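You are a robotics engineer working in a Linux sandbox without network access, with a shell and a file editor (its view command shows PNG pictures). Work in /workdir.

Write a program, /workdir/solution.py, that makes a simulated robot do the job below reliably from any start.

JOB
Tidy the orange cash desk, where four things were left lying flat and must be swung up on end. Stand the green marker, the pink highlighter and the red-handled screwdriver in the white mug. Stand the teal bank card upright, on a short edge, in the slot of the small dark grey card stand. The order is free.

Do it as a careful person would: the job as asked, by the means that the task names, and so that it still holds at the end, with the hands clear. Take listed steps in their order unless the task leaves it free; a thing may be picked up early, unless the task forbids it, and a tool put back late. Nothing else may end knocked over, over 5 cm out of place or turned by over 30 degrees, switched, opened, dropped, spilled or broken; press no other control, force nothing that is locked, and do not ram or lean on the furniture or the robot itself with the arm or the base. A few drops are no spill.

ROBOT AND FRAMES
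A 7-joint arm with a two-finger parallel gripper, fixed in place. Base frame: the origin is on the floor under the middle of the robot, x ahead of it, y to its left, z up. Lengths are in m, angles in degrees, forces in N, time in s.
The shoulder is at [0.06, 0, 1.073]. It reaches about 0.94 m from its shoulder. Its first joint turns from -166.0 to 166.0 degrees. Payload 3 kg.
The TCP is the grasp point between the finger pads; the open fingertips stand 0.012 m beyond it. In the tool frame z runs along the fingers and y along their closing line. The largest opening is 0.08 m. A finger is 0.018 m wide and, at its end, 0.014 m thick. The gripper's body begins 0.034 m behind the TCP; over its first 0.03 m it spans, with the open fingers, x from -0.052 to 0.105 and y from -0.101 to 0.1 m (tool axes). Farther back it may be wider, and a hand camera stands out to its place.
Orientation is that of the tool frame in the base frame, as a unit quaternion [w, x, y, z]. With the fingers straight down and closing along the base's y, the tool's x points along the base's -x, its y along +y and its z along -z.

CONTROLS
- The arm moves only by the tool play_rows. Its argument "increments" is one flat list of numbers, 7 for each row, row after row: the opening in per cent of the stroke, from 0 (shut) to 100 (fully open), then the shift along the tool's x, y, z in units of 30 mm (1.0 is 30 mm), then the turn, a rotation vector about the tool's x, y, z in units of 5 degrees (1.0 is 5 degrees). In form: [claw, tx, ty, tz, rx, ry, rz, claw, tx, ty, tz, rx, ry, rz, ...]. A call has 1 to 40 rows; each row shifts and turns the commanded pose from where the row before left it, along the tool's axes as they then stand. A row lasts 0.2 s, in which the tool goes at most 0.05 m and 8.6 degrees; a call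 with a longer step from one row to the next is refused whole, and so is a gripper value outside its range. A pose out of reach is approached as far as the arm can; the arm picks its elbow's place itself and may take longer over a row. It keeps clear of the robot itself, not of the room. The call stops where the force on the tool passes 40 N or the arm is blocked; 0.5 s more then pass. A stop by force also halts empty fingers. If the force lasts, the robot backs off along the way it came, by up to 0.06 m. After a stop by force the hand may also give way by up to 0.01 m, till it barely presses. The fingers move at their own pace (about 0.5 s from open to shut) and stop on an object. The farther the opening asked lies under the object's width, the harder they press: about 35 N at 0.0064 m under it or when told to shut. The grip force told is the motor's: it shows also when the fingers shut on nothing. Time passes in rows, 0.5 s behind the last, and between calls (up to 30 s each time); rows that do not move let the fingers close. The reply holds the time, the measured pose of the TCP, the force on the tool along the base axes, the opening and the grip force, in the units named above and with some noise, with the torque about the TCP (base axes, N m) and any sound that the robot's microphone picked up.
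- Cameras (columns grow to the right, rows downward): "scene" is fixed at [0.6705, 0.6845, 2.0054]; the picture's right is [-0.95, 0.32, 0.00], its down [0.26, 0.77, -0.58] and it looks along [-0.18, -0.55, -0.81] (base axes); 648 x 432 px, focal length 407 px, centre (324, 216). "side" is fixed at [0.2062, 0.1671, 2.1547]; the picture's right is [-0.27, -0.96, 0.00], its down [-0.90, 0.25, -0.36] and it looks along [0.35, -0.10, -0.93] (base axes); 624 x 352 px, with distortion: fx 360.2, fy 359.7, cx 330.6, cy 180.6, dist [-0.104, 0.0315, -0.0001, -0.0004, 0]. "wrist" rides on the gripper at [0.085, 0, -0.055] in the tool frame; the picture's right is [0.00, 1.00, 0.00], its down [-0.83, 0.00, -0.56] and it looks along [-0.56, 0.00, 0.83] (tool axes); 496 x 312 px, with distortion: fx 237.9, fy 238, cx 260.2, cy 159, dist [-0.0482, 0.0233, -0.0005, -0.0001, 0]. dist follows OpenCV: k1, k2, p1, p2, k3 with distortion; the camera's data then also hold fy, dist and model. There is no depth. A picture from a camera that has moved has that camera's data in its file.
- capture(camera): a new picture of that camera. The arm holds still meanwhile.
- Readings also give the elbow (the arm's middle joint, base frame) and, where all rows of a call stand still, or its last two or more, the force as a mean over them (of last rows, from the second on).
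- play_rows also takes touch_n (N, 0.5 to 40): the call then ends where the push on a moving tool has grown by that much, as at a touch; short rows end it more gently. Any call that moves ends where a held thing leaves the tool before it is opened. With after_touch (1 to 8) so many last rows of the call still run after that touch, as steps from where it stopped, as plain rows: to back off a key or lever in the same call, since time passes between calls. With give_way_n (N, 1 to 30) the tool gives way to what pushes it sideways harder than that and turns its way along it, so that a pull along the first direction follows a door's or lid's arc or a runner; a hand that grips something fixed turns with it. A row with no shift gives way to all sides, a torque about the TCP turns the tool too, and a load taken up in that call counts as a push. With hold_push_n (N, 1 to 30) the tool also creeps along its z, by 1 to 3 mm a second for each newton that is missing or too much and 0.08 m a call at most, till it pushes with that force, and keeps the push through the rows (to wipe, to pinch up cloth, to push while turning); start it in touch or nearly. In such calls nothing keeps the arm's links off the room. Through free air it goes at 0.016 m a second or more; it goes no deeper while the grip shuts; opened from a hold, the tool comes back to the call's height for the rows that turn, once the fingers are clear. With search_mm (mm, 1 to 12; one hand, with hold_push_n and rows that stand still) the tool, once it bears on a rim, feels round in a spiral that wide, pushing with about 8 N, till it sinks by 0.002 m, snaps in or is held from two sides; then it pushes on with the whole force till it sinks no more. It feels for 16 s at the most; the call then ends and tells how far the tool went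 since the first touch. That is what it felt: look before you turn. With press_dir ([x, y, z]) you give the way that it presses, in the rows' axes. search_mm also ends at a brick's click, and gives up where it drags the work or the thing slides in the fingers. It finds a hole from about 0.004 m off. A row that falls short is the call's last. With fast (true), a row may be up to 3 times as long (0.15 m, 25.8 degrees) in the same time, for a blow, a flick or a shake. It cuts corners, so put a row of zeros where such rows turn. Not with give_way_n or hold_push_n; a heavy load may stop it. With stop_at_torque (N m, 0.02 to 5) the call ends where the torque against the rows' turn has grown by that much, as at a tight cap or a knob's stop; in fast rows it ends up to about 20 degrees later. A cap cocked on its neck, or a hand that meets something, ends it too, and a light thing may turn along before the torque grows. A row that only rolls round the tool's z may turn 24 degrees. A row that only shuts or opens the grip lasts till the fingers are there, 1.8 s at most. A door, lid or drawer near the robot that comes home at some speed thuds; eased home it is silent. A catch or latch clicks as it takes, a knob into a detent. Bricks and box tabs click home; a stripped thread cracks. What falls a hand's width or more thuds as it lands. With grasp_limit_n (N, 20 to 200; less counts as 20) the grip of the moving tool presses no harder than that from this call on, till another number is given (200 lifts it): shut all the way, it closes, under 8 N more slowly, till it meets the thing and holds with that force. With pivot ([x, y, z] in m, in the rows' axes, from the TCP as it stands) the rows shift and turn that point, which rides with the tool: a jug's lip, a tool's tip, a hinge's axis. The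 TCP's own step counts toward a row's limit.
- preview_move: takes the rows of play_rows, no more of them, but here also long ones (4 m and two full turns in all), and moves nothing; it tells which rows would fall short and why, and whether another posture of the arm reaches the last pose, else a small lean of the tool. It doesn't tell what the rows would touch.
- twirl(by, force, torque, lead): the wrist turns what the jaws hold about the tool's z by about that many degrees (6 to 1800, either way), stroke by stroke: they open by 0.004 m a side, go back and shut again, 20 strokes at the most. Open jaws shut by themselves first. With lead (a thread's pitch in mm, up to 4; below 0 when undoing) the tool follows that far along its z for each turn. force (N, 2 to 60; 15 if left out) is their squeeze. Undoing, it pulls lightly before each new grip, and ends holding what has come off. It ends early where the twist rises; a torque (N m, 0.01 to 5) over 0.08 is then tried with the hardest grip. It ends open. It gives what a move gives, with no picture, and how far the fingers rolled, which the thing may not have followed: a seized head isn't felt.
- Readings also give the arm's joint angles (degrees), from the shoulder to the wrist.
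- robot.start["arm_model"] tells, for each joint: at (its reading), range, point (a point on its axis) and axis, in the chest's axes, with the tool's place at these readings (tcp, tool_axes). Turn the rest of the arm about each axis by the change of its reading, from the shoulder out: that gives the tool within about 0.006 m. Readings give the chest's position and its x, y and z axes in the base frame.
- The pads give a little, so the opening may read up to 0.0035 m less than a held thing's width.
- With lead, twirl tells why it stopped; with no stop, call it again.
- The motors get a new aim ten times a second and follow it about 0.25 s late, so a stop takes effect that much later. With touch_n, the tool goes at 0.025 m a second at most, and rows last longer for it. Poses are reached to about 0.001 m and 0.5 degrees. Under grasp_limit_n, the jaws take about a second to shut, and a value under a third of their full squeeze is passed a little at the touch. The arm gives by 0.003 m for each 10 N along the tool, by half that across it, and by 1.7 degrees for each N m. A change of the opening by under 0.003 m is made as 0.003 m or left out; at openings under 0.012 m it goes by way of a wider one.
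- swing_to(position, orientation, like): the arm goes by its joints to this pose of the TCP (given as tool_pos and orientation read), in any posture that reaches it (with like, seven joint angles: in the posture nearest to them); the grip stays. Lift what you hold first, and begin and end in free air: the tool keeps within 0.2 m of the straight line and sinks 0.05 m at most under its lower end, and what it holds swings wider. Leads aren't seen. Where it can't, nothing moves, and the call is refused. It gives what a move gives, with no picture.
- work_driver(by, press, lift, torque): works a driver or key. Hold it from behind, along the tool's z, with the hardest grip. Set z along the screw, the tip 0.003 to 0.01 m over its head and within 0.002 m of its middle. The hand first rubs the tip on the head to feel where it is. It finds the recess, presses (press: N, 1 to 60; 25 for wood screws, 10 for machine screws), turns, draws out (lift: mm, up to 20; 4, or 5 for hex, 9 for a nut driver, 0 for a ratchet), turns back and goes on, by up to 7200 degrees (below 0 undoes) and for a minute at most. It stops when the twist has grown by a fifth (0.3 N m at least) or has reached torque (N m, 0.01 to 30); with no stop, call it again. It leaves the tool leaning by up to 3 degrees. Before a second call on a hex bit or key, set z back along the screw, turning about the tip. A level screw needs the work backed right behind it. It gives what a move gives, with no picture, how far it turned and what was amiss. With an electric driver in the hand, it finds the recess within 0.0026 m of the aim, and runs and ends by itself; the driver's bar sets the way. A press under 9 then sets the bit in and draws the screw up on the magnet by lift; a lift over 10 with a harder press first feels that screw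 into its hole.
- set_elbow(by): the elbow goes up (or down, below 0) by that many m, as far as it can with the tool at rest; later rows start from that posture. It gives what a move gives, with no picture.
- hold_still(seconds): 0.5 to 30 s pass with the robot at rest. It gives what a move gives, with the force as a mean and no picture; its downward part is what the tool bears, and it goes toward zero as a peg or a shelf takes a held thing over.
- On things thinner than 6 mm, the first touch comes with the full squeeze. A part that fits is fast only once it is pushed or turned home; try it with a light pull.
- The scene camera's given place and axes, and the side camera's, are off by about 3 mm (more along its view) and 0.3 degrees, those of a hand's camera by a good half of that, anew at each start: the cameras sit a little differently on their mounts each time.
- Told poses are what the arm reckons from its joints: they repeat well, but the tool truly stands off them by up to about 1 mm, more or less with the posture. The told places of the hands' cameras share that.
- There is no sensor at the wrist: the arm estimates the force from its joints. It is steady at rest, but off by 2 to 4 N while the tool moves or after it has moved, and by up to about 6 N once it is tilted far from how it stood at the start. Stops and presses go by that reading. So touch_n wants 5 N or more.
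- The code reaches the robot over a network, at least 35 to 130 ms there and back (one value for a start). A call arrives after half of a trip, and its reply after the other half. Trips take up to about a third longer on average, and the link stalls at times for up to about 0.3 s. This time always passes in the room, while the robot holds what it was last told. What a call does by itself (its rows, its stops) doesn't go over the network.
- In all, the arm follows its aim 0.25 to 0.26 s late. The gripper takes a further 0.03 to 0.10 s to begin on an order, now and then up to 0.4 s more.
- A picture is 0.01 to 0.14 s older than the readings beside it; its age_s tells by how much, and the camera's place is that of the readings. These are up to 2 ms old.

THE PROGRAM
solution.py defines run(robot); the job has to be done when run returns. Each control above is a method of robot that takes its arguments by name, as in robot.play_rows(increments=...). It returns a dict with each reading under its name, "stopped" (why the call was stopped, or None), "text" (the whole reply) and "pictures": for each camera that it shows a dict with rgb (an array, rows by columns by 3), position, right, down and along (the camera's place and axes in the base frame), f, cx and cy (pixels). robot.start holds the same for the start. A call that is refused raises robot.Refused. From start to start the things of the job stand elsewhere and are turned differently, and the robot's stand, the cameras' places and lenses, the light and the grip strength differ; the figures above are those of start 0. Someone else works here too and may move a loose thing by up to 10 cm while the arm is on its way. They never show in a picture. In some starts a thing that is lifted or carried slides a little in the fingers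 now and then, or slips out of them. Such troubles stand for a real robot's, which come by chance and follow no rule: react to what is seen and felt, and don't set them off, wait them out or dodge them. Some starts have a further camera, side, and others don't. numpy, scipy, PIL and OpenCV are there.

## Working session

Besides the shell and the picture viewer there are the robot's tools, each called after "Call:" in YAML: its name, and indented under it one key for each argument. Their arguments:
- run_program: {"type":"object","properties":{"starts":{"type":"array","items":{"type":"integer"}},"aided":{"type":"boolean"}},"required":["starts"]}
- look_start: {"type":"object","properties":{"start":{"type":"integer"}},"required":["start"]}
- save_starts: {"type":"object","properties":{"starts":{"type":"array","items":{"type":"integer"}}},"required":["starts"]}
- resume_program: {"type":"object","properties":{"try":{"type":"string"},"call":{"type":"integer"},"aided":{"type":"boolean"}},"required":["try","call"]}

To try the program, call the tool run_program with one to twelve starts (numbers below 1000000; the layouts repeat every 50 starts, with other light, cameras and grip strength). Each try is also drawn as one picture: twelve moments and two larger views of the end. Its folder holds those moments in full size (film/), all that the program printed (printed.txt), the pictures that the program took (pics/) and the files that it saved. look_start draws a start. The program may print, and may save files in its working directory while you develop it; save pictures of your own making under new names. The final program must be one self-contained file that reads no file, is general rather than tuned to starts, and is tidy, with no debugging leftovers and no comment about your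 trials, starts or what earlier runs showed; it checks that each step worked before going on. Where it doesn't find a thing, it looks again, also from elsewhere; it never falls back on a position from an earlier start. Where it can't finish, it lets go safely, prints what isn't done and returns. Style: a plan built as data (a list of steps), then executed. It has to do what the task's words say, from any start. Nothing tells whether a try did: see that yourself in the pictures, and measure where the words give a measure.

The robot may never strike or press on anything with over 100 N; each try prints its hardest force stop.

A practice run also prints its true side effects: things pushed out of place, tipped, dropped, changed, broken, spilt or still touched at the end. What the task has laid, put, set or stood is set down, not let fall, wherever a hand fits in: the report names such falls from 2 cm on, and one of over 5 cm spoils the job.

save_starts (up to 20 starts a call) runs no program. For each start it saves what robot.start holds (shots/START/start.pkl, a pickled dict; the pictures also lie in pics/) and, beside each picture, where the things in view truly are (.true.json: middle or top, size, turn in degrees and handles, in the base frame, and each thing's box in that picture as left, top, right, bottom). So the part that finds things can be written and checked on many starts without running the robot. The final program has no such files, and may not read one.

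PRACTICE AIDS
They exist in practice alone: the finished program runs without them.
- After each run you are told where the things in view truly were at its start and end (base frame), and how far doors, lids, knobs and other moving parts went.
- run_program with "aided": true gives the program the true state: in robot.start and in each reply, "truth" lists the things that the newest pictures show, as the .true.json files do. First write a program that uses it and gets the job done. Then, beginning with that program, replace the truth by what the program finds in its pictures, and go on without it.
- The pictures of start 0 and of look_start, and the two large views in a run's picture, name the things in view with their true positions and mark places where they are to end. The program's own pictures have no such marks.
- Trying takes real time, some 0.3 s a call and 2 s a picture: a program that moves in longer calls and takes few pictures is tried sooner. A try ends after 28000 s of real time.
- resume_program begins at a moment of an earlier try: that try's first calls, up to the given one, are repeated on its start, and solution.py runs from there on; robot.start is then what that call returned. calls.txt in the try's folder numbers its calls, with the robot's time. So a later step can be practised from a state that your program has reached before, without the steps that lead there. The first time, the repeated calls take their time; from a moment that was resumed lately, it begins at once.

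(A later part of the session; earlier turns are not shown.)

```bash
cd /workdir && ls && wc -l src/*.py && cat build.sh && cat src/a_*.py src/b_*.py src/c_*.py
```

```text
base.py
brief.sh
build.sh
camlib.py
core.py
deskf.py
devtruth.py
devwrap.py
e1.py
e2.py
e3.py
e4.py
e5.py
e6.py
exp1.py
exp2.py
kin.py
lib.py
lp.py
mont.py
pics
runs
shots
solution.py
src
start0
summ.py
t_bias.py
t_cal.py
t_card.py
t_col.py
t_edge.py
t_fing.py
t_inmug.py
t_log.py
t_mc.py
t_mug.py
t_plan.py
t_plan2.py
t_vis.py
t_vis2.py
v
  134 src/a_geometry.py
  108 src/b_kinematics.py
  271 src/c_things.py
  209 src/d_arm.py
  339 src/e_vision.py
  139 src/f_sticks.py
  128 src/g_card.py
  295 src/h_job.py
 1623 total
#!/bin/sh
cd /workdir
cat src/[a-h]_*.py > core.py
if [ "$1" = final ]; then cp core.py solution.py; else cat core.py devtruth.py devwrap.py > solution.py; fi
python3 -m pyflakes core.py 2>/dev/null; python3 -c "import core"; wc -l core.py
"""Stands two pens and a screwdriver in the mug, and the bank card in the slot of its stand."""
from collections import Counter
from typing import Callable, NamedTuple

import cv2
import numpy as np
from scipy.spatial.transform import Rotation

X, Y, UP = np.eye(3)
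RANDOM = np.random.default_rng(0)


class Setback(Exception):
    """A step did not work out; it may be tried again after a fresh look."""


# ---------------------------------------------------------------- geometry

def norm(v):
    return np.linalg.norm(v, axis=-1)


def unit(v):
    v = np.asarray(v, float)
    return v / np.maximum(norm(v), 1e-12)[..., None]


def flat(v):
    return np.asarray(v, float) * [1, 1, 0]


def heading(angle):
    angle = np.asarray(angle, float)
    return np.stack([np.cos(angle), np.sin(angle), 0 * angle], -1)


def bearing(v):
    return np.arctan2(v[..., 1], v[..., 0])


def wrap(angle, period=2 * np.pi):
    return (angle + period / 2) % period - period / 2


def turn(axis, angle):
    """Rotation matrices about one unit axis, by an angle or an array of angles in radians."""
    cross = np.cross(np.eye(3), axis)
    angle = np.asarray(angle, float)[..., None, None]
    return np.eye(3) + np.sin(angle) * cross + (1 - np.cos(angle)) * (cross @ cross)


def axes_from(z, x):
    """Right-handed axes, as columns, with this z and with x as near to the given one as can be."""
    z = unit(z)
    y = unit(np.cross(z, x))
    return np.stack([np.cross(y, z), y, np.broadcast_to(z, y.shape)], -1)


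def grid(*values):
    return np.stack(np.meshgrid(*values, indexing="ij"), -1).reshape(-1, len(values)).astype(float)


class Pose(NamedTuple):
    """A place and axes, or a batch of them."""
    p: np.ndarray
    R: np.ndarray

    def moved(self, shift):
        return Pose(self.p + shift, self.R)

    def place(self, points):
        return self.p[..., None, :] + np.atleast_2d(points) @ np.swapaxes(self.R, -1, -2)

    def local(self, points):
        return (points - self.p) @ self.R

    def then(self, inner):
        """The pose that is `inner` as seen from this one."""
        return Pose(self.p + (self.R @ inner.p[..., None])[..., 0], self.R @ inner.R)

    def inverse(self):
        back = np.swapaxes(self.R, -1, -2)
        return Pose(-(back @ self.p[..., None])[..., 0], back)

    def ahead(self, distance):
        return self.moved(distance * self.R[..., 2])

    def pick(self, index):
        return Pose(self.p[index], self.R[index])

    def angle_to(self, other):
        return Rotation.from_matrix(self.R.T @ other.R).magnitude()

    def towards(self, other, share):
        spin = Rotation.from_matrix(self.R.T @ other.R).as_rotvec()
        return Pose(self.p + share * (other.p - self.p), self.R @ Rotation.from_rotvec(share * spin).as_matrix())


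class Block(NamedTuple):
    """A box with rounded edges; with no width and height it is a rod."""
    pose: Pose
    half: tuple
    radius: float = 0.0

    def distance(self, points):
        beyond = np.abs(self.pose.local(points)) - self.half
        return norm(np.maximum(beyond, 0)) + np.minimum(beyond.max(-1), 0) - self.radius


class Drum(NamedTuple):
    """An upright cylinder that reaches down from the middle of its top."""
    top: np.ndarray
    radius: float

    def distance(self, points):
        aside = norm(points[..., :2] - self.top[:2]) - self.radius
        above = points[..., 2] - self.top[2]
        return np.hypot(np.maximum(aside, 0), np.maximum(above, 0)) + np.minimum(np.maximum(aside, above), 0)


def rod(a, b, radius):
    a, b = np.asarray(a, float), np.asarray(b, float)
    across = np.eye(3)[np.argmin(np.abs(b - a))]
    return Block(Pose((a + b) / 2, axes_from(b - a, across)), (0, 0, norm(b - a) / 2), radius)


def gap(solids, points, radii=0.0):
    """The least distance from each set of balls to any of the solids."""
    least = np.ones(points.shape[:-2])
    for solid in solids:
        least = np.minimum(least, (solid.distance(points) - radii).min(-1))
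    return least


# ---------------------------------------------------------------- the robot's shape and reach

STROKE = 0.08
FINGERTIP = 0.012
FINGER_HALF_WIDTH = 0.009
FINGER_THICKNESS = 0.014
CAMERA_AT = np.array([0.085, 0.0, -0.055])
CAMERA_TILT = np.radians(34.1)
MAST = [rod((-0.155, 0.168, 0.7), (-0.135, 0.172, 1.55), 0.03), rod((-0.11, 0.12, 1.58), (-0.11, 0.23, 1.58), 0.07)]


def hand_points(opening):
    """Points on the outline of the fingers, the gripper's body and its camera, in the tool frame."""
    side = opening / 2
    outer = ((0.012, 0.0), (0.012, 0.007), (0.012, 0.014), (0.003, 0.0), (-0.007, 0.0), (0.0, 0.015),
             (-0.011, 0.019), (-0.022, 0.024), (-0.022, 0.008), (-0.032, 0.027))
    fingers = [(x, sign * (side + y), z) for z, y in outer for x in (-0.009, 0.009) for sign in (-1, 1)]
    return np.vstack([
        fingers,
        grid((-0.013, 0.013), np.linspace(-0.09, 0.09, 13), [-0.035]),
        grid((-0.021, 0.021), np.linspace(-0.1, 0.1, 13), [-0.041]),
        grid((-0.027, 0, 0.027), (-0.102, 0.102), [-0.056]),
        grid((-0.032, 0.032), np.linspace(-0.102, 0.102, 9), (-0.075, -0.125)),
        grid([-0.052], (-0.016, 0, 0.016), (-0.044, -0.078)),
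        grid([-0.037], (-0.016, 0, 0.016), [-0.044]),
        CAMERA_AT + grid((-0.015, 0.015), (-0.018, 0, 0.018), (-0.02, 0.013)) @ turn(Y, -CAMERA_TILT).T,
    ])


class Kinematics:
    """Forward and inverse kinematics for batches of postures, in radians."""

    def __init__(self, start):
        model, chest = start["arm_model"], np.array(start["chest position"])
        self.zero = np.radians(model["at"])
        self.low, self.high = np.radians(model["range"]).T + np.radians([[3], [-3]])
        self.points = np.vstack([model["point"], model["tcp"]]) + chest
        self.axes = unit(model["axis"])
        self.tool = Rotation.from_matrix(np.array(model["tool_axes"]).T).as_matrix()
        self.shoulder = self.points[0]
        # The elbow stays bent the usual way, and the hand camera stays off the forearm.
        self.low[3] = np.radians(30)
        self.high[5] = np.radians(140)

    def forward(self, q):
        """The tool's pose, and a point and an axis for each joint."""
        q = np.atleast_2d(q)
        p, R = np.tile(self.shoulder, (len(q), 1)), np.tile(np.eye(3), (len(q), 1, 1))
        points, axes = [], []
        for i, axis in enumerate(self.axes):
            points.append(p)
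            axes.append(R @ axis)
            R = R @ turn(axis, q[:, i] - self.zero[i])
            p = p + R @ (self.points[i + 1] - self.points[i])
        return Pose(p, R @ self.tool), np.stack(points, 1), np.stack(axes, 1)

    def inverse(self, goal, q, rounds=30):
        """Postures near q that give the goal poses, and which of them do."""
        q = np.array(np.atleast_2d(q))
        places, turns = np.broadcast_to(goal.p, (len(q), 3)), np.broadcast_to(goal.R, (len(q), 3, 3))
        reached, busy = np.zeros(len(q), bool), np.arange(len(q))
        for _ in range(rounds):
            if not len(busy):
                break
            tool, points, axes = self.forward(q[busy])
            spin = Rotation.from_matrix(turns[busy] @ tool.R.transpose(0, 2, 1)).as_rotvec()
            error = np.hstack([places[busy] - tool.p, 0.3 * spin])
            slopes = np.concatenate([np.cross(axes, tool.p[:, None] - points), 0.3 * axes], 2)
            normal = slopes.transpose(0, 2, 1) @ slopes + 1e-4 * np.eye(6)
            step = (slopes @ np.linalg.solve(normal, error[..., None]))[..., 0]
            step *= 0.5 / np.maximum(np.abs(step).max(1, keepdims=True), 0.5)
            q[busy] = np.clip(q[busy] + step, self.low, self.high)
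            reached[busy] = norm(error) < 4e-4
            busy = busy[~reached[busy]]
        return q, reached

    def seeds(self, places):
        """Rough elbow-up postures, one for each place, with the wrist turned at random."""
        usual = np.radians([0, 10, 0, 90, 0, 50, -45])
        spread = np.radians([35, 20, 35, 25, 100, 40, 150])
        q = usual + spread * RANDOM.uniform(-1, 1, (len(places), 7))
        q[:, 0] += bearing(places - self.shoulder)
        return np.clip(q, self.low, self.high)

    def strain(self, q):
        """A cost that grows near the joints' limits and with the elbow swung far aside."""
        slack = np.minimum(q - self.low, self.high - q)
        return (np.maximum(0, 1 - slack / 0.35) ** 2).sum(-1) + 0.2 * q[..., 2] ** 2 + 0.05 * q[..., 4] ** 2

    @staticmethod
    def link_balls(points, axes):
        """Balls that cover the links, from the upper arm to the flange; the last seven are the wrist."""
        layout = ((2, 2, -0.17, 0.07), (2, 2, -0.08, 0.07), (3, 3, -0.055, 0.065), (3, 3, 0.055, 0.065),
                  (4, 4, -0.31, 0.07), (4, 4, -0.23, 0.07), (4, 4, -0.15, 0.07), (4, 4, -0.08, 0.06),
                  (5, 5, 0.0, 0.055), (5, 5, -0.075, 0.055), (5, 5, 0.075, 0.055),
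                  (6, 6, -0.135, 0.05), (6, 6, -0.1, 0.05), (6, 6, -0.06, 0.048), (6, 6, -0.02, 0.048))
        centres = np.stack([points[:, at] + shift * axes[:, axis] for at, axis, shift, _ in layout], 1)
        return centres, np.array([ball[3] for ball in layout])

    def link_gap(self, q, solids):
        """How far the links keep from the solids, and the wrist and hand from the robot's own stand."""
        tool, points, axes = self.forward(q)
        centres, radii = self.link_balls(points, axes)
        own = MAST + [rod(self.shoulder - 0.35 * UP, self.shoulder, 0.125)]
        return np.minimum.reduce([gap(solids + MAST, centres, radii), gap(own, centres[:, -7:], radii[-7:]),
                                  gap(own, tool.place(hand_points(STROKE)[::3]))])


# ---------------------------------------------------------------- the things: their sizes, shapes and looks

DESK_TOP = 1.11
DESK_DEPTH, DESK_WIDTH, DESK_SLAB = 0.6, 0.944, 0.06
SHOWCASE_TOP = 1.05
MUG_RADIUS, MUG_BORE, MUG_HANDLE, MUG_HEIGHT = 0.039, 0.035, 0.077, 0.095
MUG_RIM, MUG_FLOOR = DESK_TOP + MUG_HEIGHT, DESK_TOP + 0.0065
CARD_LENGTH, CARD_WIDTH = 0.086, 0.054
SLOT_LENGTH, SLOT_WIDTH, STAND_HEIGHT, STAND_BASE = 0.056, 0.0033, 0.042, 0.012
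SLOT_TOP, SLOT_FLOOR = DESK_TOP + STAND_HEIGHT, DESK_TOP + STAND_BASE


class Marks(NamedTuple):
    """Points where a colour should end, going outward by the given offsets; without offsets, where it should be."""
    colour: str
    weight: float
    points: np.ndarray
    outward: np.ndarray = None


def staggered(offsets):
    """Long offsets draw a fit in from afar, short ones make it exact."""
    return offsets * np.resize([0.1, 1.0, 0.25, 0.05, 0.55], offsets.shape[-2])[:, None]


def rectangle(half_x, half_y, count=10):
    along = np.linspace(-0.85, 0.85, count)
    points = np.vstack([grid((-1, 1), along, [0]), grid((-1, 1), along, [0])[:, [1, 0, 2]]])
    return points * (half_x, half_y, 0), np.trunc(points)


def circle(radius):
    outward = heading(np.linspace(0, 2 * np.pi, 45, endpoint=False))
    return radius * outward, outward


def silhouette(poses, eye, outline, low, high, reach):
    """Points and offsets on the edge of an upright body: at its foot on the near side, at its top on the far side."""
    points, outward = poses.place(outline[0]), outline[1] @ np.swapaxes(poses.R, -1, -2)
    near = ((eye - points) * outward).sum(-1, keepdims=True) > 0
    return points + np.where(near, low, high) * UP, staggered(reach * outward)


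def box(pose, x, y, z):
    """The block that spans these ranges along the pose's axes."""
    spans = np.array([x, y, z])
    return Block(Pose(pose.place(spans.mean(1))[0], pose.R), np.ptp(spans, axis=1) / 2)


class Thing:
    """Its pose is at the middle of its foot unless told otherwise. It counts as seen from the score `sure` on."""
    name, colour, sure, turns = "", "", 0.35, 8
    anchor, height, rest_axes = np.zeros(3), 0.0, np.eye(3)

    def resting(self, places, yaws):
        return Pose(flat(places) + (DESK_TOP + self.height) * UP, turn(UP, yaws) @ self.rest_axes)


class Stick(Thing):
    """A pen or screwdriver. Its pose is at its middle, with z along it; `heads` are the ends that may point up."""
    rest_axes, sure, sure_in_mug = axes_from(X, Y), 0.3, 0.25

    def __init__(self, name, colour, heads, bands):
        self.name, self.colour, self.heads, self.bands = name, colour, heads, np.array(bands)
        self.length, self.radius = np.ptp(self.bands[:, :2]), self.bands[:, 2].max()
        self.anchor, self.height = self.bands[self.bands[:, 2].argmax(), :2].mean() * UP, self.radius
        self.body = self.bands[self.bands[:, 2] > self.radius / 2, :2].ravel()[[0, -1]]

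    def solids(self, pose):
        return [Block(pose, (0, 0, self.length / 2 - self.radius / 2), self.radius)]

    def balls(self):
        return np.outer(np.linspace(-1, 1, 9) * (self.length / 2 - self.radius / 2), UP), self.radius

    def marks(self, poses, eye):
        axis = poses.R[:, None, :, 2]

        def sides(bands):
            spots = np.vstack([grid((-radius, radius), np.arange(a + 0.002, b, 0.004)) for a, b, radius, _ in bands])
            centres = poses.place(spots[:, 1:] * UP)
            outward = spots[:, :1] * unit(np.cross(axis, centres - eye))
            return centres + outward, staggered(outward)

        def ends(spots):
            spots = np.repeat(spots, 5, 0)
            centres = poses.place(spots[:, :1] * UP)
            sight = unit(centres - eye)
            slant = (axis * sight).sum(-1, keepdims=True)
            outward = spots[:, 1:] * unit(axis - slant * sight)
            return centres + np.abs(slant) * outward, staggered(0.7 * outward)

        coloured, plain = self.bands[self.bands[:, 3] > 0], self.bands[self.bands[:, 3] == 0]
        first, last = self.bands[[0, -1]]
        return [Marks(self.colour, 0.5, *sides(coloured)),
                Marks(self.colour, 0.2, *ends(np.vstack([coloured[:, [0, 2]] * (1, -1), coloured[:, [1, 2]]]))),
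                Marks("white", 0.4 * np.diff(plain[:, :2]).sum() / self.length, *sides(plain)),
                Marks("cool", 0.25, *sides(self.bands)),
                Marks("cool", 0.05, *ends([(first[0], -first[2]), (last[1], last[2])]))]


class Card(Thing):
    """Its pose is at its middle, with z along its length and y across its faces."""
    name, colour, sure = "teal bank card", "teal", 0.3
    height, rest_axes = 0.0005, axes_from(X, Y)
    anchor = np.array([0.015, 0, 0.01])

    def solids(self, pose):
        return [Block(pose, (CARD_WIDTH / 2, 0, CARD_LENGTH / 2))]

    def balls(self):
        return grid((-0.5, 0, 0.5), [0], (-0.5, 0, 0.5)) * (CARD_WIDTH, 0, CARD_LENGTH), 0.0

    def marks(self, poses, eye):
        outline = [part[:, [0, 2, 1]] for part in rectangle(CARD_WIDTH / 2, CARD_LENGTH / 2, 20)]
        edge = silhouette(poses, eye, outline, 0, 0, 0.008)
        return [Marks("teal", 0.8, *edge), Marks("cool", 0.2, *edge)]


class Mug(Thing):
    """Its x points to its handle."""
    name, colour, sure, turns = "white mug", "cool", 0.4, 2
    anchor = 0.07 * UP

    def solids(self, pose):
        return [Drum(flat(pose.p) + MUG_RIM * UP, MUG_RADIUS), box(pose, (0, MUG_HANDLE), (-0.008, 0.008), (0, 0.088))]

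    def marks(self, poses, eye):
        bow = np.linspace(-1.2, 1.2, 9)
        handle = poses.place(np.stack([0.045 + 0.027 * np.cos(bow), 0 * bow, 0.053 + 0.028 * np.sin(bow)], 1))
        return [Marks("cool", 0.5, *silhouette(poses, eye, circle(MUG_RADIUS), 0.002, MUG_HEIGHT, 0.012)),
                Marks("pale", 0.15, poses.place(circle(MUG_BORE + 0.002)[0]) + MUG_HEIGHT * UP),
                Marks("shade", 0.3, *silhouette(poses, eye, circle(MUG_BORE), MUG_HEIGHT, MUG_HEIGHT, 0.003)),
                Marks("cool", 0.05, handle + 0.008 * poses.R[:, None, :, 0], 0 * handle + 0.008 * poses.R[:, None, :, 0])]


class Stand(Thing):
    """Its x runs along its slot."""
    name, colour, sure = "card stand", "dark", 0.5
    anchor = 0.01 * UP

    def solids(self, pose):
        return [box(pose, (-0.04, 0.04), (-0.025, 0.025), (0, STAND_BASE)),
                box(pose, (-0.0315, 0.0315), (-0.0055, 0.0055), (0, STAND_HEIGHT))]

    def marks(self, poses, eye):
        return [Marks("dark", 1.0, *silhouette(poses, eye, rectangle(0.04, 0.025), 0, STAND_BASE, 0.012))]


class Slot(Thing):
    """The stand, known by the mouth of its slot alone."""
    name, sure = "slot of the card stand", 0.4

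    def marks(self, poses, eye):
        points, outward = rectangle(SLOT_LENGTH / 2, SLOT_WIDTH / 2, 20)
        points[:40, 1] /= 2
        return [Marks("black", 1.0, *silhouette(poses, eye, (points, outward), STAND_HEIGHT, STAND_HEIGHT, 0.0016))]


class Terminal(Thing):
    """Its x runs from its keys to its card reader."""
    name, colour = "card terminal", "dark"
    anchor = np.array([0.08, 0, 0.03])

    def solids(self, pose):
        return [box(pose, (-0.11, 0.11), (-0.05, 0.05), (0, 0.04)),
                box(pose, (-0.094, 0.006), (-0.037, 0.037), (0, 0.047)),
                box(pose, (0.067, 0.085), (-0.035, 0.035), (0, 0.062))]

    def marks(self, poses, eye):
        return [Marks("dark", 0.85, *silhouette(poses, eye, rectangle(0.11, 0.05, 15), 0.002, 0.038, 0.015)),
                Marks("pale", 0.15, poses.place(grid((0.028, 0.042), np.linspace(-0.03, 0.03, 5), [0.04])))]


class Sign(Thing):
    """Its x runs along its board."""
    name, colour = "sign", "cool"
    anchor = 0.01 * UP

    def solids(self, pose):
        return [box(pose, (-0.07, 0.07), (-0.03, 0.03), (0, 0.01)), box(pose, (-0.07, 0.07), (-0.005, 0.005), (0, 0.086))]

    def marks(self, poses, eye):
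        return [Marks("dark", 0.8, *silhouette(poses, eye, rectangle(0.07, 0.03), 0, 0.006, 0.012)),
                Marks("pale", 0.2, poses.place(grid(np.linspace(-0.05, 0.05, 6), [0], (0.02, 0.075))))]


class Desk(Thing):
    """Its pose is at the middle of the top's edge that faces the robot, with x into the desk."""
    name = "orange desk"

    def solids(self, pose):
        half, lower = DESK_WIDTH / 2, SHOWCASE_TOP - DESK_TOP
        showcases = [box(pose, (-1.2, -0.02), (0.148, 0.62), (-1, lower)), box(pose, (0, 0.7), (-1.6, -half), (-1, lower))]
        return [box(pose, (0, DESK_DEPTH), (-half, half), (-1, 0))] + showcases

    def spots(self, spacing):
        return grid(np.arange(spacing / 2, DESK_DEPTH, spacing), np.arange(spacing / 2, DESK_WIDTH, spacing) - DESK_WIDTH / 2, [0])

    def marks(self, poses, eye):
        middles = poses.moved(DESK_DEPTH / 2 * poses.R[..., 0])
        return [Marks("orange", 0.6, *silhouette(middles, eye, rectangle(DESK_DEPTH / 2, DESK_WIDTH / 2, 40), -DESK_SLAB, 0, 0.04)),
                Marks("orange", 0.4, poses.place(self.spots(0.07)))]


class DeskEdge(Thing):
    """A stretch of the desk's near edge, about its pose."""
    name = "edge of the desk"

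    def marks(self, poses, eye):
        points = grid([0], np.linspace(-0.16, 0.16, 80), [0])
        return [Marks("orange", 1.0, *silhouette(poses, eye, (points, 0 * points - X), -DESK_SLAB, 0, 0.006))]


class Pads(Thing):
    """The seams between the dark pads and the white fingers of the open gripper. Its pose is the tool's."""
    name, sure = "finger pads", 0.7

    def marks(self, poses, eye):
        seam = np.vstack([np.linspace((0.0102, 0.0086, 0.0085), (0.0102, 0.0086, -0.003), 10),
                          np.linspace((0.0085, 0.0072, -0.0052), (-0.0055, 0.0076, -0.0048), 10)]) + STROKE / 2 * Y
        seams = np.vstack([seam, seam * (1, -1, 1)])
        return [Marks("black", 1.0, poses.place(seams), staggered(0.002 * np.sign(seams[:, 1:2]) * poses.R[:, None, :, 1]))]


class CardEdge(Thing):
    """The held card as the hand camera sees it: edge on, as a dark line that ends at its lower corner."""
    name, sure = "edge of the card", 0.1

    def marks(self, poses, eye):
        def line(start, stop):
            points = poses.place(grid([CARD_WIDTH / 2], [0], CARD_LENGTH / 2 + np.linspace(start, stop, 40)))
            aside = np.resize([0.001, -0.001], (40, 1)) * poses.R[:, None, :, 1]
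            return points + 1.38 * aside, aside

        return [Marks("unlit", 0.1, *line(-0.04, 0)), Marks("unlit", 0.5, *line(-0.008, 0.0017)),
                Marks("unlit", -0.55, *line(0.0017, 0.012))]


# A band runs along a stick: from, to, its radius, and whether it has the stick's colour.
MARKER = Stick("green marker", "green", (1, -1),
               ((-0.0675, -0.06, 0.008, 1), (-0.06, 0.021, 0.0083, 0), (0.021, 0.0675, 0.009, 1)))
HIGHLIGHTER = Stick("pink highlighter", "pink", (1, -1), ((-0.061, -0.055, 0.008, 0), (-0.055, 0.061, 0.0083, 1)))
SCREWDRIVER = Stick("red-handled screwdriver", "red", (-1,),
                    ((-0.0715, -0.064, 0.007, 0), (-0.064, 0.016, 0.0073, 1), (0.016, 0.0715, 0.0025, 0)))
STICKS = (HIGHLIGHTER, MARKER, SCREWDRIVER)
CARD, MUG, STAND, SLOT, TERMINAL, SIGN = Card(), Mug(), Stand(), Slot(), Terminal(), Sign()
DESK, DESK_EDGE, PADS, CARD_EDGE = Desk(), DeskEdge(), Pads(), CardEdge()


class Scene(dict):
    """Where each thing was seen last, and which things stand where they should. What the hand holds is not in it."""

    def __init__(self):
        super().__init__()
        self.standing = set()

    def __missing__(self, thing):
        raise Setback(f"the place of the {thing.name} is not known")

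    def resting(self):
        return [thing for thing in self if thing is not DESK and thing not in self.standing]

    def solids(self, but=()):
        return [solid for thing, pose in self.items() if thing not in but for solid in thing.solids(pose)]

    def inland(self, points):
        """How far the points are from the nearest edge of the desk; below zero they are beyond it."""
        x, y, _ = np.moveaxis(self[DESK].local(points), -1, 0)
        return np.minimum(np.minimum(x, DESK_DEPTH - x), DESK_WIDTH / 2 - np.abs(y))
```

```bash
cd /workdir && cat src/d_*.py src/f_*.py
```

```text
# ---------------------------------------------------------------- moving the arm

class Options(NamedTuple):
    """Ways to go through a chain of poses: the candidate each belongs to, its first and last posture, its cost."""
    index: np.ndarray
    first: np.ndarray
    last: np.ndarray
    cost: np.ndarray


def travel(a, b):
    """The cost of going from one posture to another."""
    return ((a - b) ** 2 * (0.3, 0.2, 0.3, 0.1, 0.12, 0.1, 0.06)).sum(-1)


class Arm:
    """Moves the robot. `hold` is the load's pose in the tool frame; `haven` is a free pose straight back from here."""

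    def __init__(self, robot, scene):
        self.robot, self.scene, self.model = robot, scene, Kinematics(robot.start)
        self.opening = STROKE
        self.load = self.hold = None
        self.read(robot.start)
        self.haven = self.tool

    def read(self, reply, aim=None):
        """Takes in the readings. Rows go on from the pose that was aimed at, or else from the measured one."""
        self.tool = Pose(np.array(reply["tool_pos"]), Rotation.from_quat(np.roll(reply["orientation"], -1)).as_matrix())
        self.q = np.radians(reply["joint angles"])
        self.width, self.squeeze, self.stopped = reply["gripper_width"], reply["grasp_force"], reply.get("stopped")
        if "left the tool" in (self.stopped or "") or (self.load in STICKS and self.width < 0.003):
            self.load = None
        arrived = aim is not None and not self.stopped and norm(self.tool.p - aim.p) < 0.004 and self.tool.angle_to(aim) < 0.04
        self.aim = aim if arrived else self.tool
        return arrived

    def follow(self, path, pace=0.02, **guards):
        """Goes along (pose, opening) pairs, by `pace` metres a row at most, and tells whether it arrived."""
        rows, here = [], self.aim
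        for goal, self.opening in path:
            start = here
            count = int(np.ceil(max(norm(goal.p - start.p) / pace, start.angle_to(goal) / min(0.13, 15 * pace), 1e-9)))
            for share in np.arange(1, count + 1) / count:
                there = start.towards(goal, share)
                step = here.inverse().then(there)
                spin = Rotation.from_matrix(step.R).as_rotvec(degrees=True)
                rows.append([100 * self.opening / STROKE, *step.p / 0.03, *spin / 5])
                here = there
        for first in range(0, len(rows), 40):
            reply = self.robot.play_rows(increments=np.ravel(rows[first:first + 40]).tolist(), **guards)
            if reply["stopped"]:
                break
        return self.read(reply, here)

    def move(self, *poses, pace=0.02, **guards):
        if not self.follow([(pose, self.opening) for pose in poses], pace, **guards):
            raise Setback(f"the hand did not get where it should ({self.stopped or 'it fell short'})")

    def feel(self, goal, slack=0.004):
        """Goes slowly till it touches, and tells whether it came within `slack`. An early touch has to be felt twice."""
        last_touch = None
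        while True:
            self.follow([(goal, self.opening)], 0.003, touch_n=5.5)
            near = norm(self.tool.p - goal.p) < slack
            if near or not self.stopped or (last_touch is not None and last_touch - norm(self.tool.p - goal.p) < 0.003):
                return near
            last_touch = norm(self.tool.p - goal.p)

    def back_out(self, *via):
        """Goes to the haven, which it need not meet exactly."""
        if norm(self.tool.p - self.haven.p) > 0.003:
            self.follow([(pose, self.opening) for pose in (*via, self.haven)], 0.008)
        if norm(self.tool.p - self.haven.p) > 0.02:
            raise Setback(f"the hand could not back out ({self.stopped or 'it fell short'})")

    def grip(self, opening):
        self.follow([(self.aim, opening)])

    def settle(self, pose, point):
        """Brings a point of the tool exactly to its place in the pose, and gives the shift of the aim that took."""
        shift = np.zeros(3)
        for _ in range(4):
            self.move(pose.moved(shift + 0.003 * UP), pose.moved(shift), pace=0.003)
            miss = flat(pose.place(point) - self.tool.place(point))[0]
            if norm(miss) < 0.0005:
                break
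            shift += 0.8 * miss
        return shift + 0.2 * miss

    def drag(self, press, stop):
        """Bears lightly on the desk from one pose to the other, and lifts off again."""
        self.follow([(self.aim, self.opening)] * 4, hold_push_n=5)
        self.aim = press
        self.follow([(stop, self.opening)], 0.003, hold_push_n=5)
        self.aim = self.tool
        self.follow([(self.tool.moved(0.012 * UP), self.opening)], 0.004)
        self.aim = self.tool
        self.haven = self.tool.moved(0.05 * UP)
        self.follow([(self.haven, self.opening)], 0.01)

    def take(self, thing, hold):
        self.load, self.hold = thing, hold
        del self.scene[thing]

    def release(self, opening):
        self.scene[self.load], self.load = self.tool.then(self.hold), None
        self.grip(opening)

    def hand_room(self, tools):
        """How far the hand and its load keep from everything at these poses."""
        solids = self.scene.solids()
        least = gap(solids, tools.place(hand_points(self.opening)))
        if self.load:
            centres, radius = self.load.balls()
            least = np.minimum(least, gap(solids + MAST, tools.then(self.hold).place(centres), radius))
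        return least

    def clearance(self, q):
        return np.minimum(self.model.link_gap(q, self.scene.solids()), self.hand_room(self.model.forward(q)[0]))

    def options(self, chain, usable, tries=1):
        """Postures for the usable candidates of a chain of batched poses, which the tool passes in straight moves."""
        index = np.repeat(np.flatnonzero(usable), tries)
        q = self.model.seeds(chain[0].p[index])
        q[RANDOM.random(len(q)) < 0.2] = self.q
        solids, first, cost = self.scene.solids(), None, np.zeros(len(q))
        for poses in chain:
            after, ok = self.model.inverse(poses.pick(index), q)
            room = self.model.link_gap(after, solids)
            ok &= room > 0.012
            if first is None:
                first = after
            else:
                ok &= np.abs(after - q).max(1, initial=0) < 0.7
            cost = np.maximum(cost, self.model.strain(after) + 30 * np.maximum(0, 0.04 - room))
            index, q, first, cost = index[ok], after[ok], first[ok], cost[ok]
        return Options(index, first, q, cost)

    def choose(self, chain, cost, tries=1, purpose="get there"):
        """The cheapest candidate that the arm can go through, and the posture in which it begins."""
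        found = self.options(chain, np.isfinite(cost), tries)
        if not len(found.index):
            raise Setback(f"found no way to {purpose}")
        best = np.argmin(found.cost + cost[found.index] + travel(found.first, self.q))
        return found.index[best], found.first[best]

    def route(self, goal):
        """Postures that lead to the goal through free air, with any load kept over the desk as far as can be."""
        shares = np.linspace(0, 1, 5)[:, None]
        straight = self.q + shares * (goal - self.q)
        count = 4 * int(2 + np.abs(goal - self.q).max() * 1.5) + 1
        blend = np.maximum(0, 1 - 4 * np.abs(np.linspace(0, 1, count)[:, None] - shares.T))
        ends = self.clearance(np.array([self.q, goal]))
        places = self.model.forward(np.array([self.q, goal]))[0].p

        def bent(bends):
            return np.clip(straight + np.pad(bends.reshape(-1, 3, 7), ((0, 0), (1, 1), (0, 0))),
                           np.minimum(self.model.low, straight), np.maximum(self.model.high, straight))

        def judge(bends):
            q = (blend @ bent(bends)).reshape(-1, 7)
            track = self.model.forward(q)[0].p.reshape(-1, count, 3)
            wanted = np.minimum(0.05, (ends + 0.2 * norm(track[:, :, None] - places)).min(2))
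            lack = (wanted - self.clearance(q).reshape(-1, count)).max(1)
            cost = 150 * np.maximum(0, lack) + norm(np.diff(track, axis=1)).sum(1) + 0.03 * (bends ** 2).sum(1)
            if self.load:
                cost += 4 * np.maximum(0, 0.1 - self.scene.inland(track)).mean(1) + track[..., 2].mean(1)
            return cost, lack

        best = np.zeros((1, 21))
        cost, lack = judge(best)
        for attempt, spread in enumerate((0.3, 0.2, 0.1, 0.5, 0.3, 0.2, 0.1, 0.5, 0.3, 0.1)):
            if lack[0] < 0.008 and (attempt >= 3 or count < 16 or not self.load):
                break
            bends = RANDOM.normal(size=(30, 1, 7)) * [[0.75], [1], [0.75]] + 0.3 * RANDOM.normal(size=(30, 3, 7))
            trials = np.vstack([best, best + spread * RANDOM.random((30, 1)) * bends.reshape(30, 21)])
            costs, lacks = judge(trials)
            best, lack = trials[[costs.argmin()]], lacks[[costs.argmin()]]
        if lack[0] > 0.02:
            raise Setback("found no free way for the arm")
        knots = bent(best)[0]
        return knots[1:] if best.any() else knots[-1:]

    def swing(self, goal):
        """Goes by the joints to a posture."""
        knots = [self.q, *self.route(goal)]
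        for start, stop in zip(knots, knots[1:]):
            self.stroke(start, stop)

    def stroke(self, start, stop):
        """Swings from one posture to the next; a swing that is wide, or is refused, is made in two halves."""
        aim, span = self.model.forward(stop)[0].pick(0), np.degrees(np.abs(stop - start).max())
        if span < 55:
            try:
                reply = self.robot.swing_to(position=aim.p.tolist(), like=np.degrees(stop).tolist(),
                                            orientation=np.roll(Rotation.from_matrix(aim.R).as_quat(), 1).tolist())
            except self.robot.Refused:
                if span < 5:
                    raise
            else:
                arrived = self.read(reply, aim)
                self.haven = self.aim
                if not arrived:
                    raise Setback(f"the arm did not finish its swing ({self.stopped or 'it fell short'})")
                return
        self.stroke(start, (start + stop) / 2)
        self.stroke((start + stop) / 2, stop)


# ---------------------------------------------------------------- planning for the pens and the screwdriver

def stick_opening(stick):
    return 2 * stick.radius + 0.012


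def lying_grasps(stick, pose, head, tilt, inset):
    """Tool poses on a lying stick, `inset` from its head and tilted back over it; below zero the camera trails."""
    down = -head[:, None] * unit(flat(pose.R[:, 2]))
    side, lean = np.where(tilt < 0, -1, 1)[:, None], np.abs(tilt)[:, None]
    centred = Pose(pose.p - (stick.length / 2 - inset[:, None]) * down,
                   axes_from(np.sin(lean) * down - np.cos(lean) * UP, side * down))
    lowest = centred.place(hand_points(0)[:40])[..., 2].min(1, keepdims=True)
    return centred.moved((pose.p[2] - stick.radius + 0.0012 - lowest) * UP)


def grasp_options(arm, scene, stick, grasps, tries):
    """The ways to come down on the grasps from above, with their costs."""
    points = grasps.place(hand_points(stick_opening(stick)))
    room = np.minimum(gap(scene.solids(but=[stick]), points[:, 40:]) - 0.003,
                      gap(scene.solids(but=[stick, DESK, CARD]), points[:, :40]))
    found = arm.options([grasps.moved(0.06 * UP), grasps], room > 0.001, tries)
    cost = found.cost + 0.3 * travel(found.first, arm.q) + 150 * np.maximum(0, 0.009 - room[found.index])
    return found._replace(cost=cost)


def mug_seats(arm, scene, stick, holds):
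    """Chains of tool poses, one for each hold, that stand a stick in the mug leaning to the rim, and their costs."""
    count, centre = len(holds.p), flat(scene[MUG].p)
    outward = heading(RANDOM.uniform(-np.pi, np.pi, count))
    offset = RANDOM.uniform(0.006, 0.013, (count, 1)) + 0.004 * (stick is SCREWDRIVER)
    axis = unit((MUG_BORE - stick.radius - 0.004 - offset) * outward + (MUG_RIM - MUG_FLOOR) * UP)
    standing = Pose(centre + offset * outward + MUG_FLOOR * UP + stick.length / 2 * axis,
                    axes_from(np.sign(holds.inverse().p[:, 2:]) * axis, heading(RANDOM.uniform(-np.pi, np.pi, count))))
    seats = standing.then(holds.inverse())
    above = seats.moved((MUG_RIM - MUG_FLOOR + (0.075 if scene.standing & set(STICKS) else 0.035)) * UP)
    clear = seats.ahead(-0.04).moved(0.03 * UP)

    points, solids = hand_points(stick_opening(stick)), scene.solids(but=[stick])
    fellows = [solid for other in scene.standing for solid in other.solids(scene[other])]
    room = np.minimum.reduce([gap(solids, seats.place(points[40:])), gap(fellows, seats.place(points[:40])),
                              gap(solids, seats.place(points[:40])) + 0.015, gap(solids, clear.place(points))])
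    centres, radius = stick.balls()
    spacing = np.minimum.reduce([gap(fellows, standing.place(centres) + rise * UP, radius) for rise in (0, 0.05, 0.1)])
    # The first ones lean away from the robot, which leaves the near side for the hand with the next.
    behind = outward @ unit(centre - flat(arm.model.shoulder))
    tidy = np.abs(behind - 0.5) * (len(scene.standing & set(STICKS)) < len(STICKS) - 1)
    cost = 60 * np.maximum(0, 0.025 - room) + 150 * np.maximum(0, 0.004 - spacing) + tidy
    return [above, seats, clear], np.where((room > 0.006) & (spacing > -0.008), cost, np.inf)


def plan_end_pick(arm, scene, stick):
    """A grasp near one end from which the stick can be stood in the mug, and the posture above it; or nothing."""
    deepest = stick.length - (MUG_RIM - MUG_FLOOR) - 0.021
    kinds = grid(stick.heads, np.radians([-30, -20, -10, -1, 1, 10, 20, 30, 38, 45]),
                 np.unique(np.minimum([0.014, 0.02, 0.026], deepest)))
    grasps = lying_grasps(stick, scene[stick], *kinds.T)
    picks = grasp_options(arm, scene, stick, grasps, 12)
    if not len(picks.index):
        return None
    kind = RANDOM.choice(np.unique(picks.index), 3000)
    chain, seat_cost = mug_seats(arm, scene, stick, grasps.inverse().then(scene[stick]).pick(kind))
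    seat_cost -= 20 * np.minimum(kinds[kind, 2], 0.02)
    facing = (chain[1].R[..., 2] * unit(flat(chain[1].p - arm.model.shoulder))).sum(1) > -0.1
    places = arm.options(chain, np.isfinite(seat_cost) & facing)
    total = picks.cost[:, None] + places.cost + seat_cost[places.index] + travel(picks.first[:, None], places.first)
    total[picks.index[:, None] != kind[places.index]] = np.inf
    if not np.isfinite(total).any():
        return None
    best = total.min(1).argmin()
    return grasps.pick(picks.index[best]), picks.first[best]


def plan_any_pick(arm, scene, stick, pose):
    """A grasp anywhere on the body of a stick that lies in this pose, and the posture above it; or nothing."""
    kinds = grid((-1, 1), np.radians([-30, -15, -1, 1, 15, 30, 45]), np.arange(0.012, stick.length, 0.012))
    along = kinds[:, 0] * (stick.length / 2 - kinds[:, 2])
    grasps = lying_grasps(stick, pose, *kinds[(along > stick.body[0] + 0.01) & (along < stick.body[1] - 0.01)].T)
    picks = grasp_options(arm, scene, stick, grasps, 6)
    if not len(picks.index):
        return None
    best = np.argmin(picks.cost + 5 * norm(grasps.p[picks.index] - pose.p))
    return grasps.pick(picks.index[best]), picks.first[best]


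def pushing_chain(scene, stick, way, stroke, count=400):
    """Chains of tool poses in which the shut fingers push a lying stick lengthways or sideways, and their costs."""
    pose, across = scene[stick], np.cross(UP, way)
    forward, aside = RANDOM.uniform((-0.5, -0.7), (0.15, 0.7), (count, 2)).T[..., None]
    axes = axes_from(forward * way + aside * across - UP, heading(RANDOM.uniform(-np.pi, np.pi, count)))
    points = Pose(np.zeros((count, 3)), axes).place(hand_points(0))
    lowest = points[..., 2].min(1, keepdims=True)
    lead = np.where(points[..., 2] < lowest + 0.02, points @ way, -1).max(1, keepdims=True)
    prong = np.take_along_axis(points @ across, np.argmax(points @ (way - 2 * UP), 1)[:, None], 1)
    lengthways = abs(way @ pose.R[:, 2]) > 0.5
    touch = pose.p - stick.length / 2 * way if lengthways else pose.ahead(stick.body.mean()).p - stick.radius * way
    start = Pose(touch - (lead + 0.006) * way - 0.75 * prong * across + (0.003 - stick.radius - lowest) * UP, axes)
    stop = start.moved((stroke + 0.01) * way)
    track = np.linspace(start.place(hand_points(0)), stop.place(hand_points(0)), 5)
    room = np.minimum(gap(scene.solids(but=[stick]), track[:, :, 40:]) - 0.01,
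                      gap(scene.solids(but=[stick, DESK, CARD]), track[:, :, :40])).min(0)
    cost = 2 * (forward ** 2 + aside ** 2)[:, 0] + 150 * np.maximum(0, 0.01 - room)
    return [start.moved(0.06 * UP), start, stop], np.where(room > 0.002, cost, np.inf)


def plan_push(arm, scene, stick):
    """The shortest push that brings a stick to where it can be grasped: the tool's first and last pose, the posture."""
    pose, others = scene[stick], scene.solids(but=[stick, DESK, CARD])
    for stroke, quarter in grid((0.03, 0.05, 0.08, 0.11, 0.14), range(4)):
        way = heading(bearing(pose.R[:, 2]) + quarter * np.pi / 2)
        track = pose.place(stick.balls()[0]) + np.linspace(0, stroke + 0.01, 8)[:, None, None] * way
        space = gap(others, track, stick.radius)
        if space.min() < min(space[0], 0.004) - 0.003 or scene.inland(track[-1]).min() < 0.015:
            continue
        chain, cost = pushing_chain(scene, stick, way, stroke)
        found = arm.options(chain, np.isfinite(cost), 2)
        if len(found.index) and plan_any_pick(arm, scene, stick, pose.moved((stroke - 0.01) * way)):
            best = np.argmin(found.cost + cost[found.index] + travel(found.first, arm.q))
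            return chain[1].pick(found.index[best]), chain[2].pick(found.index[best]), found.first[best]
    raise Setback(f"found no way to get at the {stick.name}")


def plan_laying(arm, scene):
    """A tool pose that lays the held stick where it is easy to take, and the posture above it."""
    stick, count = arm.load, 1200
    spots = scene[DESK].place(RANDOM.uniform((0.08, 0.1 - DESK_WIDTH / 2, 0), (0.45, DESK_WIDTH / 2 - 0.1, 0), (count, 3)))
    lying = stick.resting(spots, RANDOM.uniform(-np.pi, np.pi, count))
    upward = arm.hold.R.T @ np.cross(arm.hold.R[:, 2], Y) * -np.sign(arm.hold.R[0, 2])
    lying = Pose(lying.p, axes_from(lying.R[..., 2], UP) @ axes_from(UP, upward).T)
    tools, others = lying.then(arm.hold.inverse()), scene.solids(but=[DESK])
    space = gap(others, lying.place(stick.balls()[0]))
    outward = flat(spots - arm.model.shoulder)
    cost = (20 * np.maximum(0, 0.12 - space) + 4 * np.abs(norm(outward) - 0.56)
            + stick.heads[0] * (lying.R[..., 2] * unit(outward)).sum(1))
    usable = (space > 0.03) & (gap(others, tools.place(hand_points(stick_opening(stick)))) > 0.015)
    best, posture = arm.choose([tools.moved(0.06 * UP), tools], np.where(usable, cost, np.inf), 2, f"lay the {stick.name} down")
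    return tools.pick(best), posture
```

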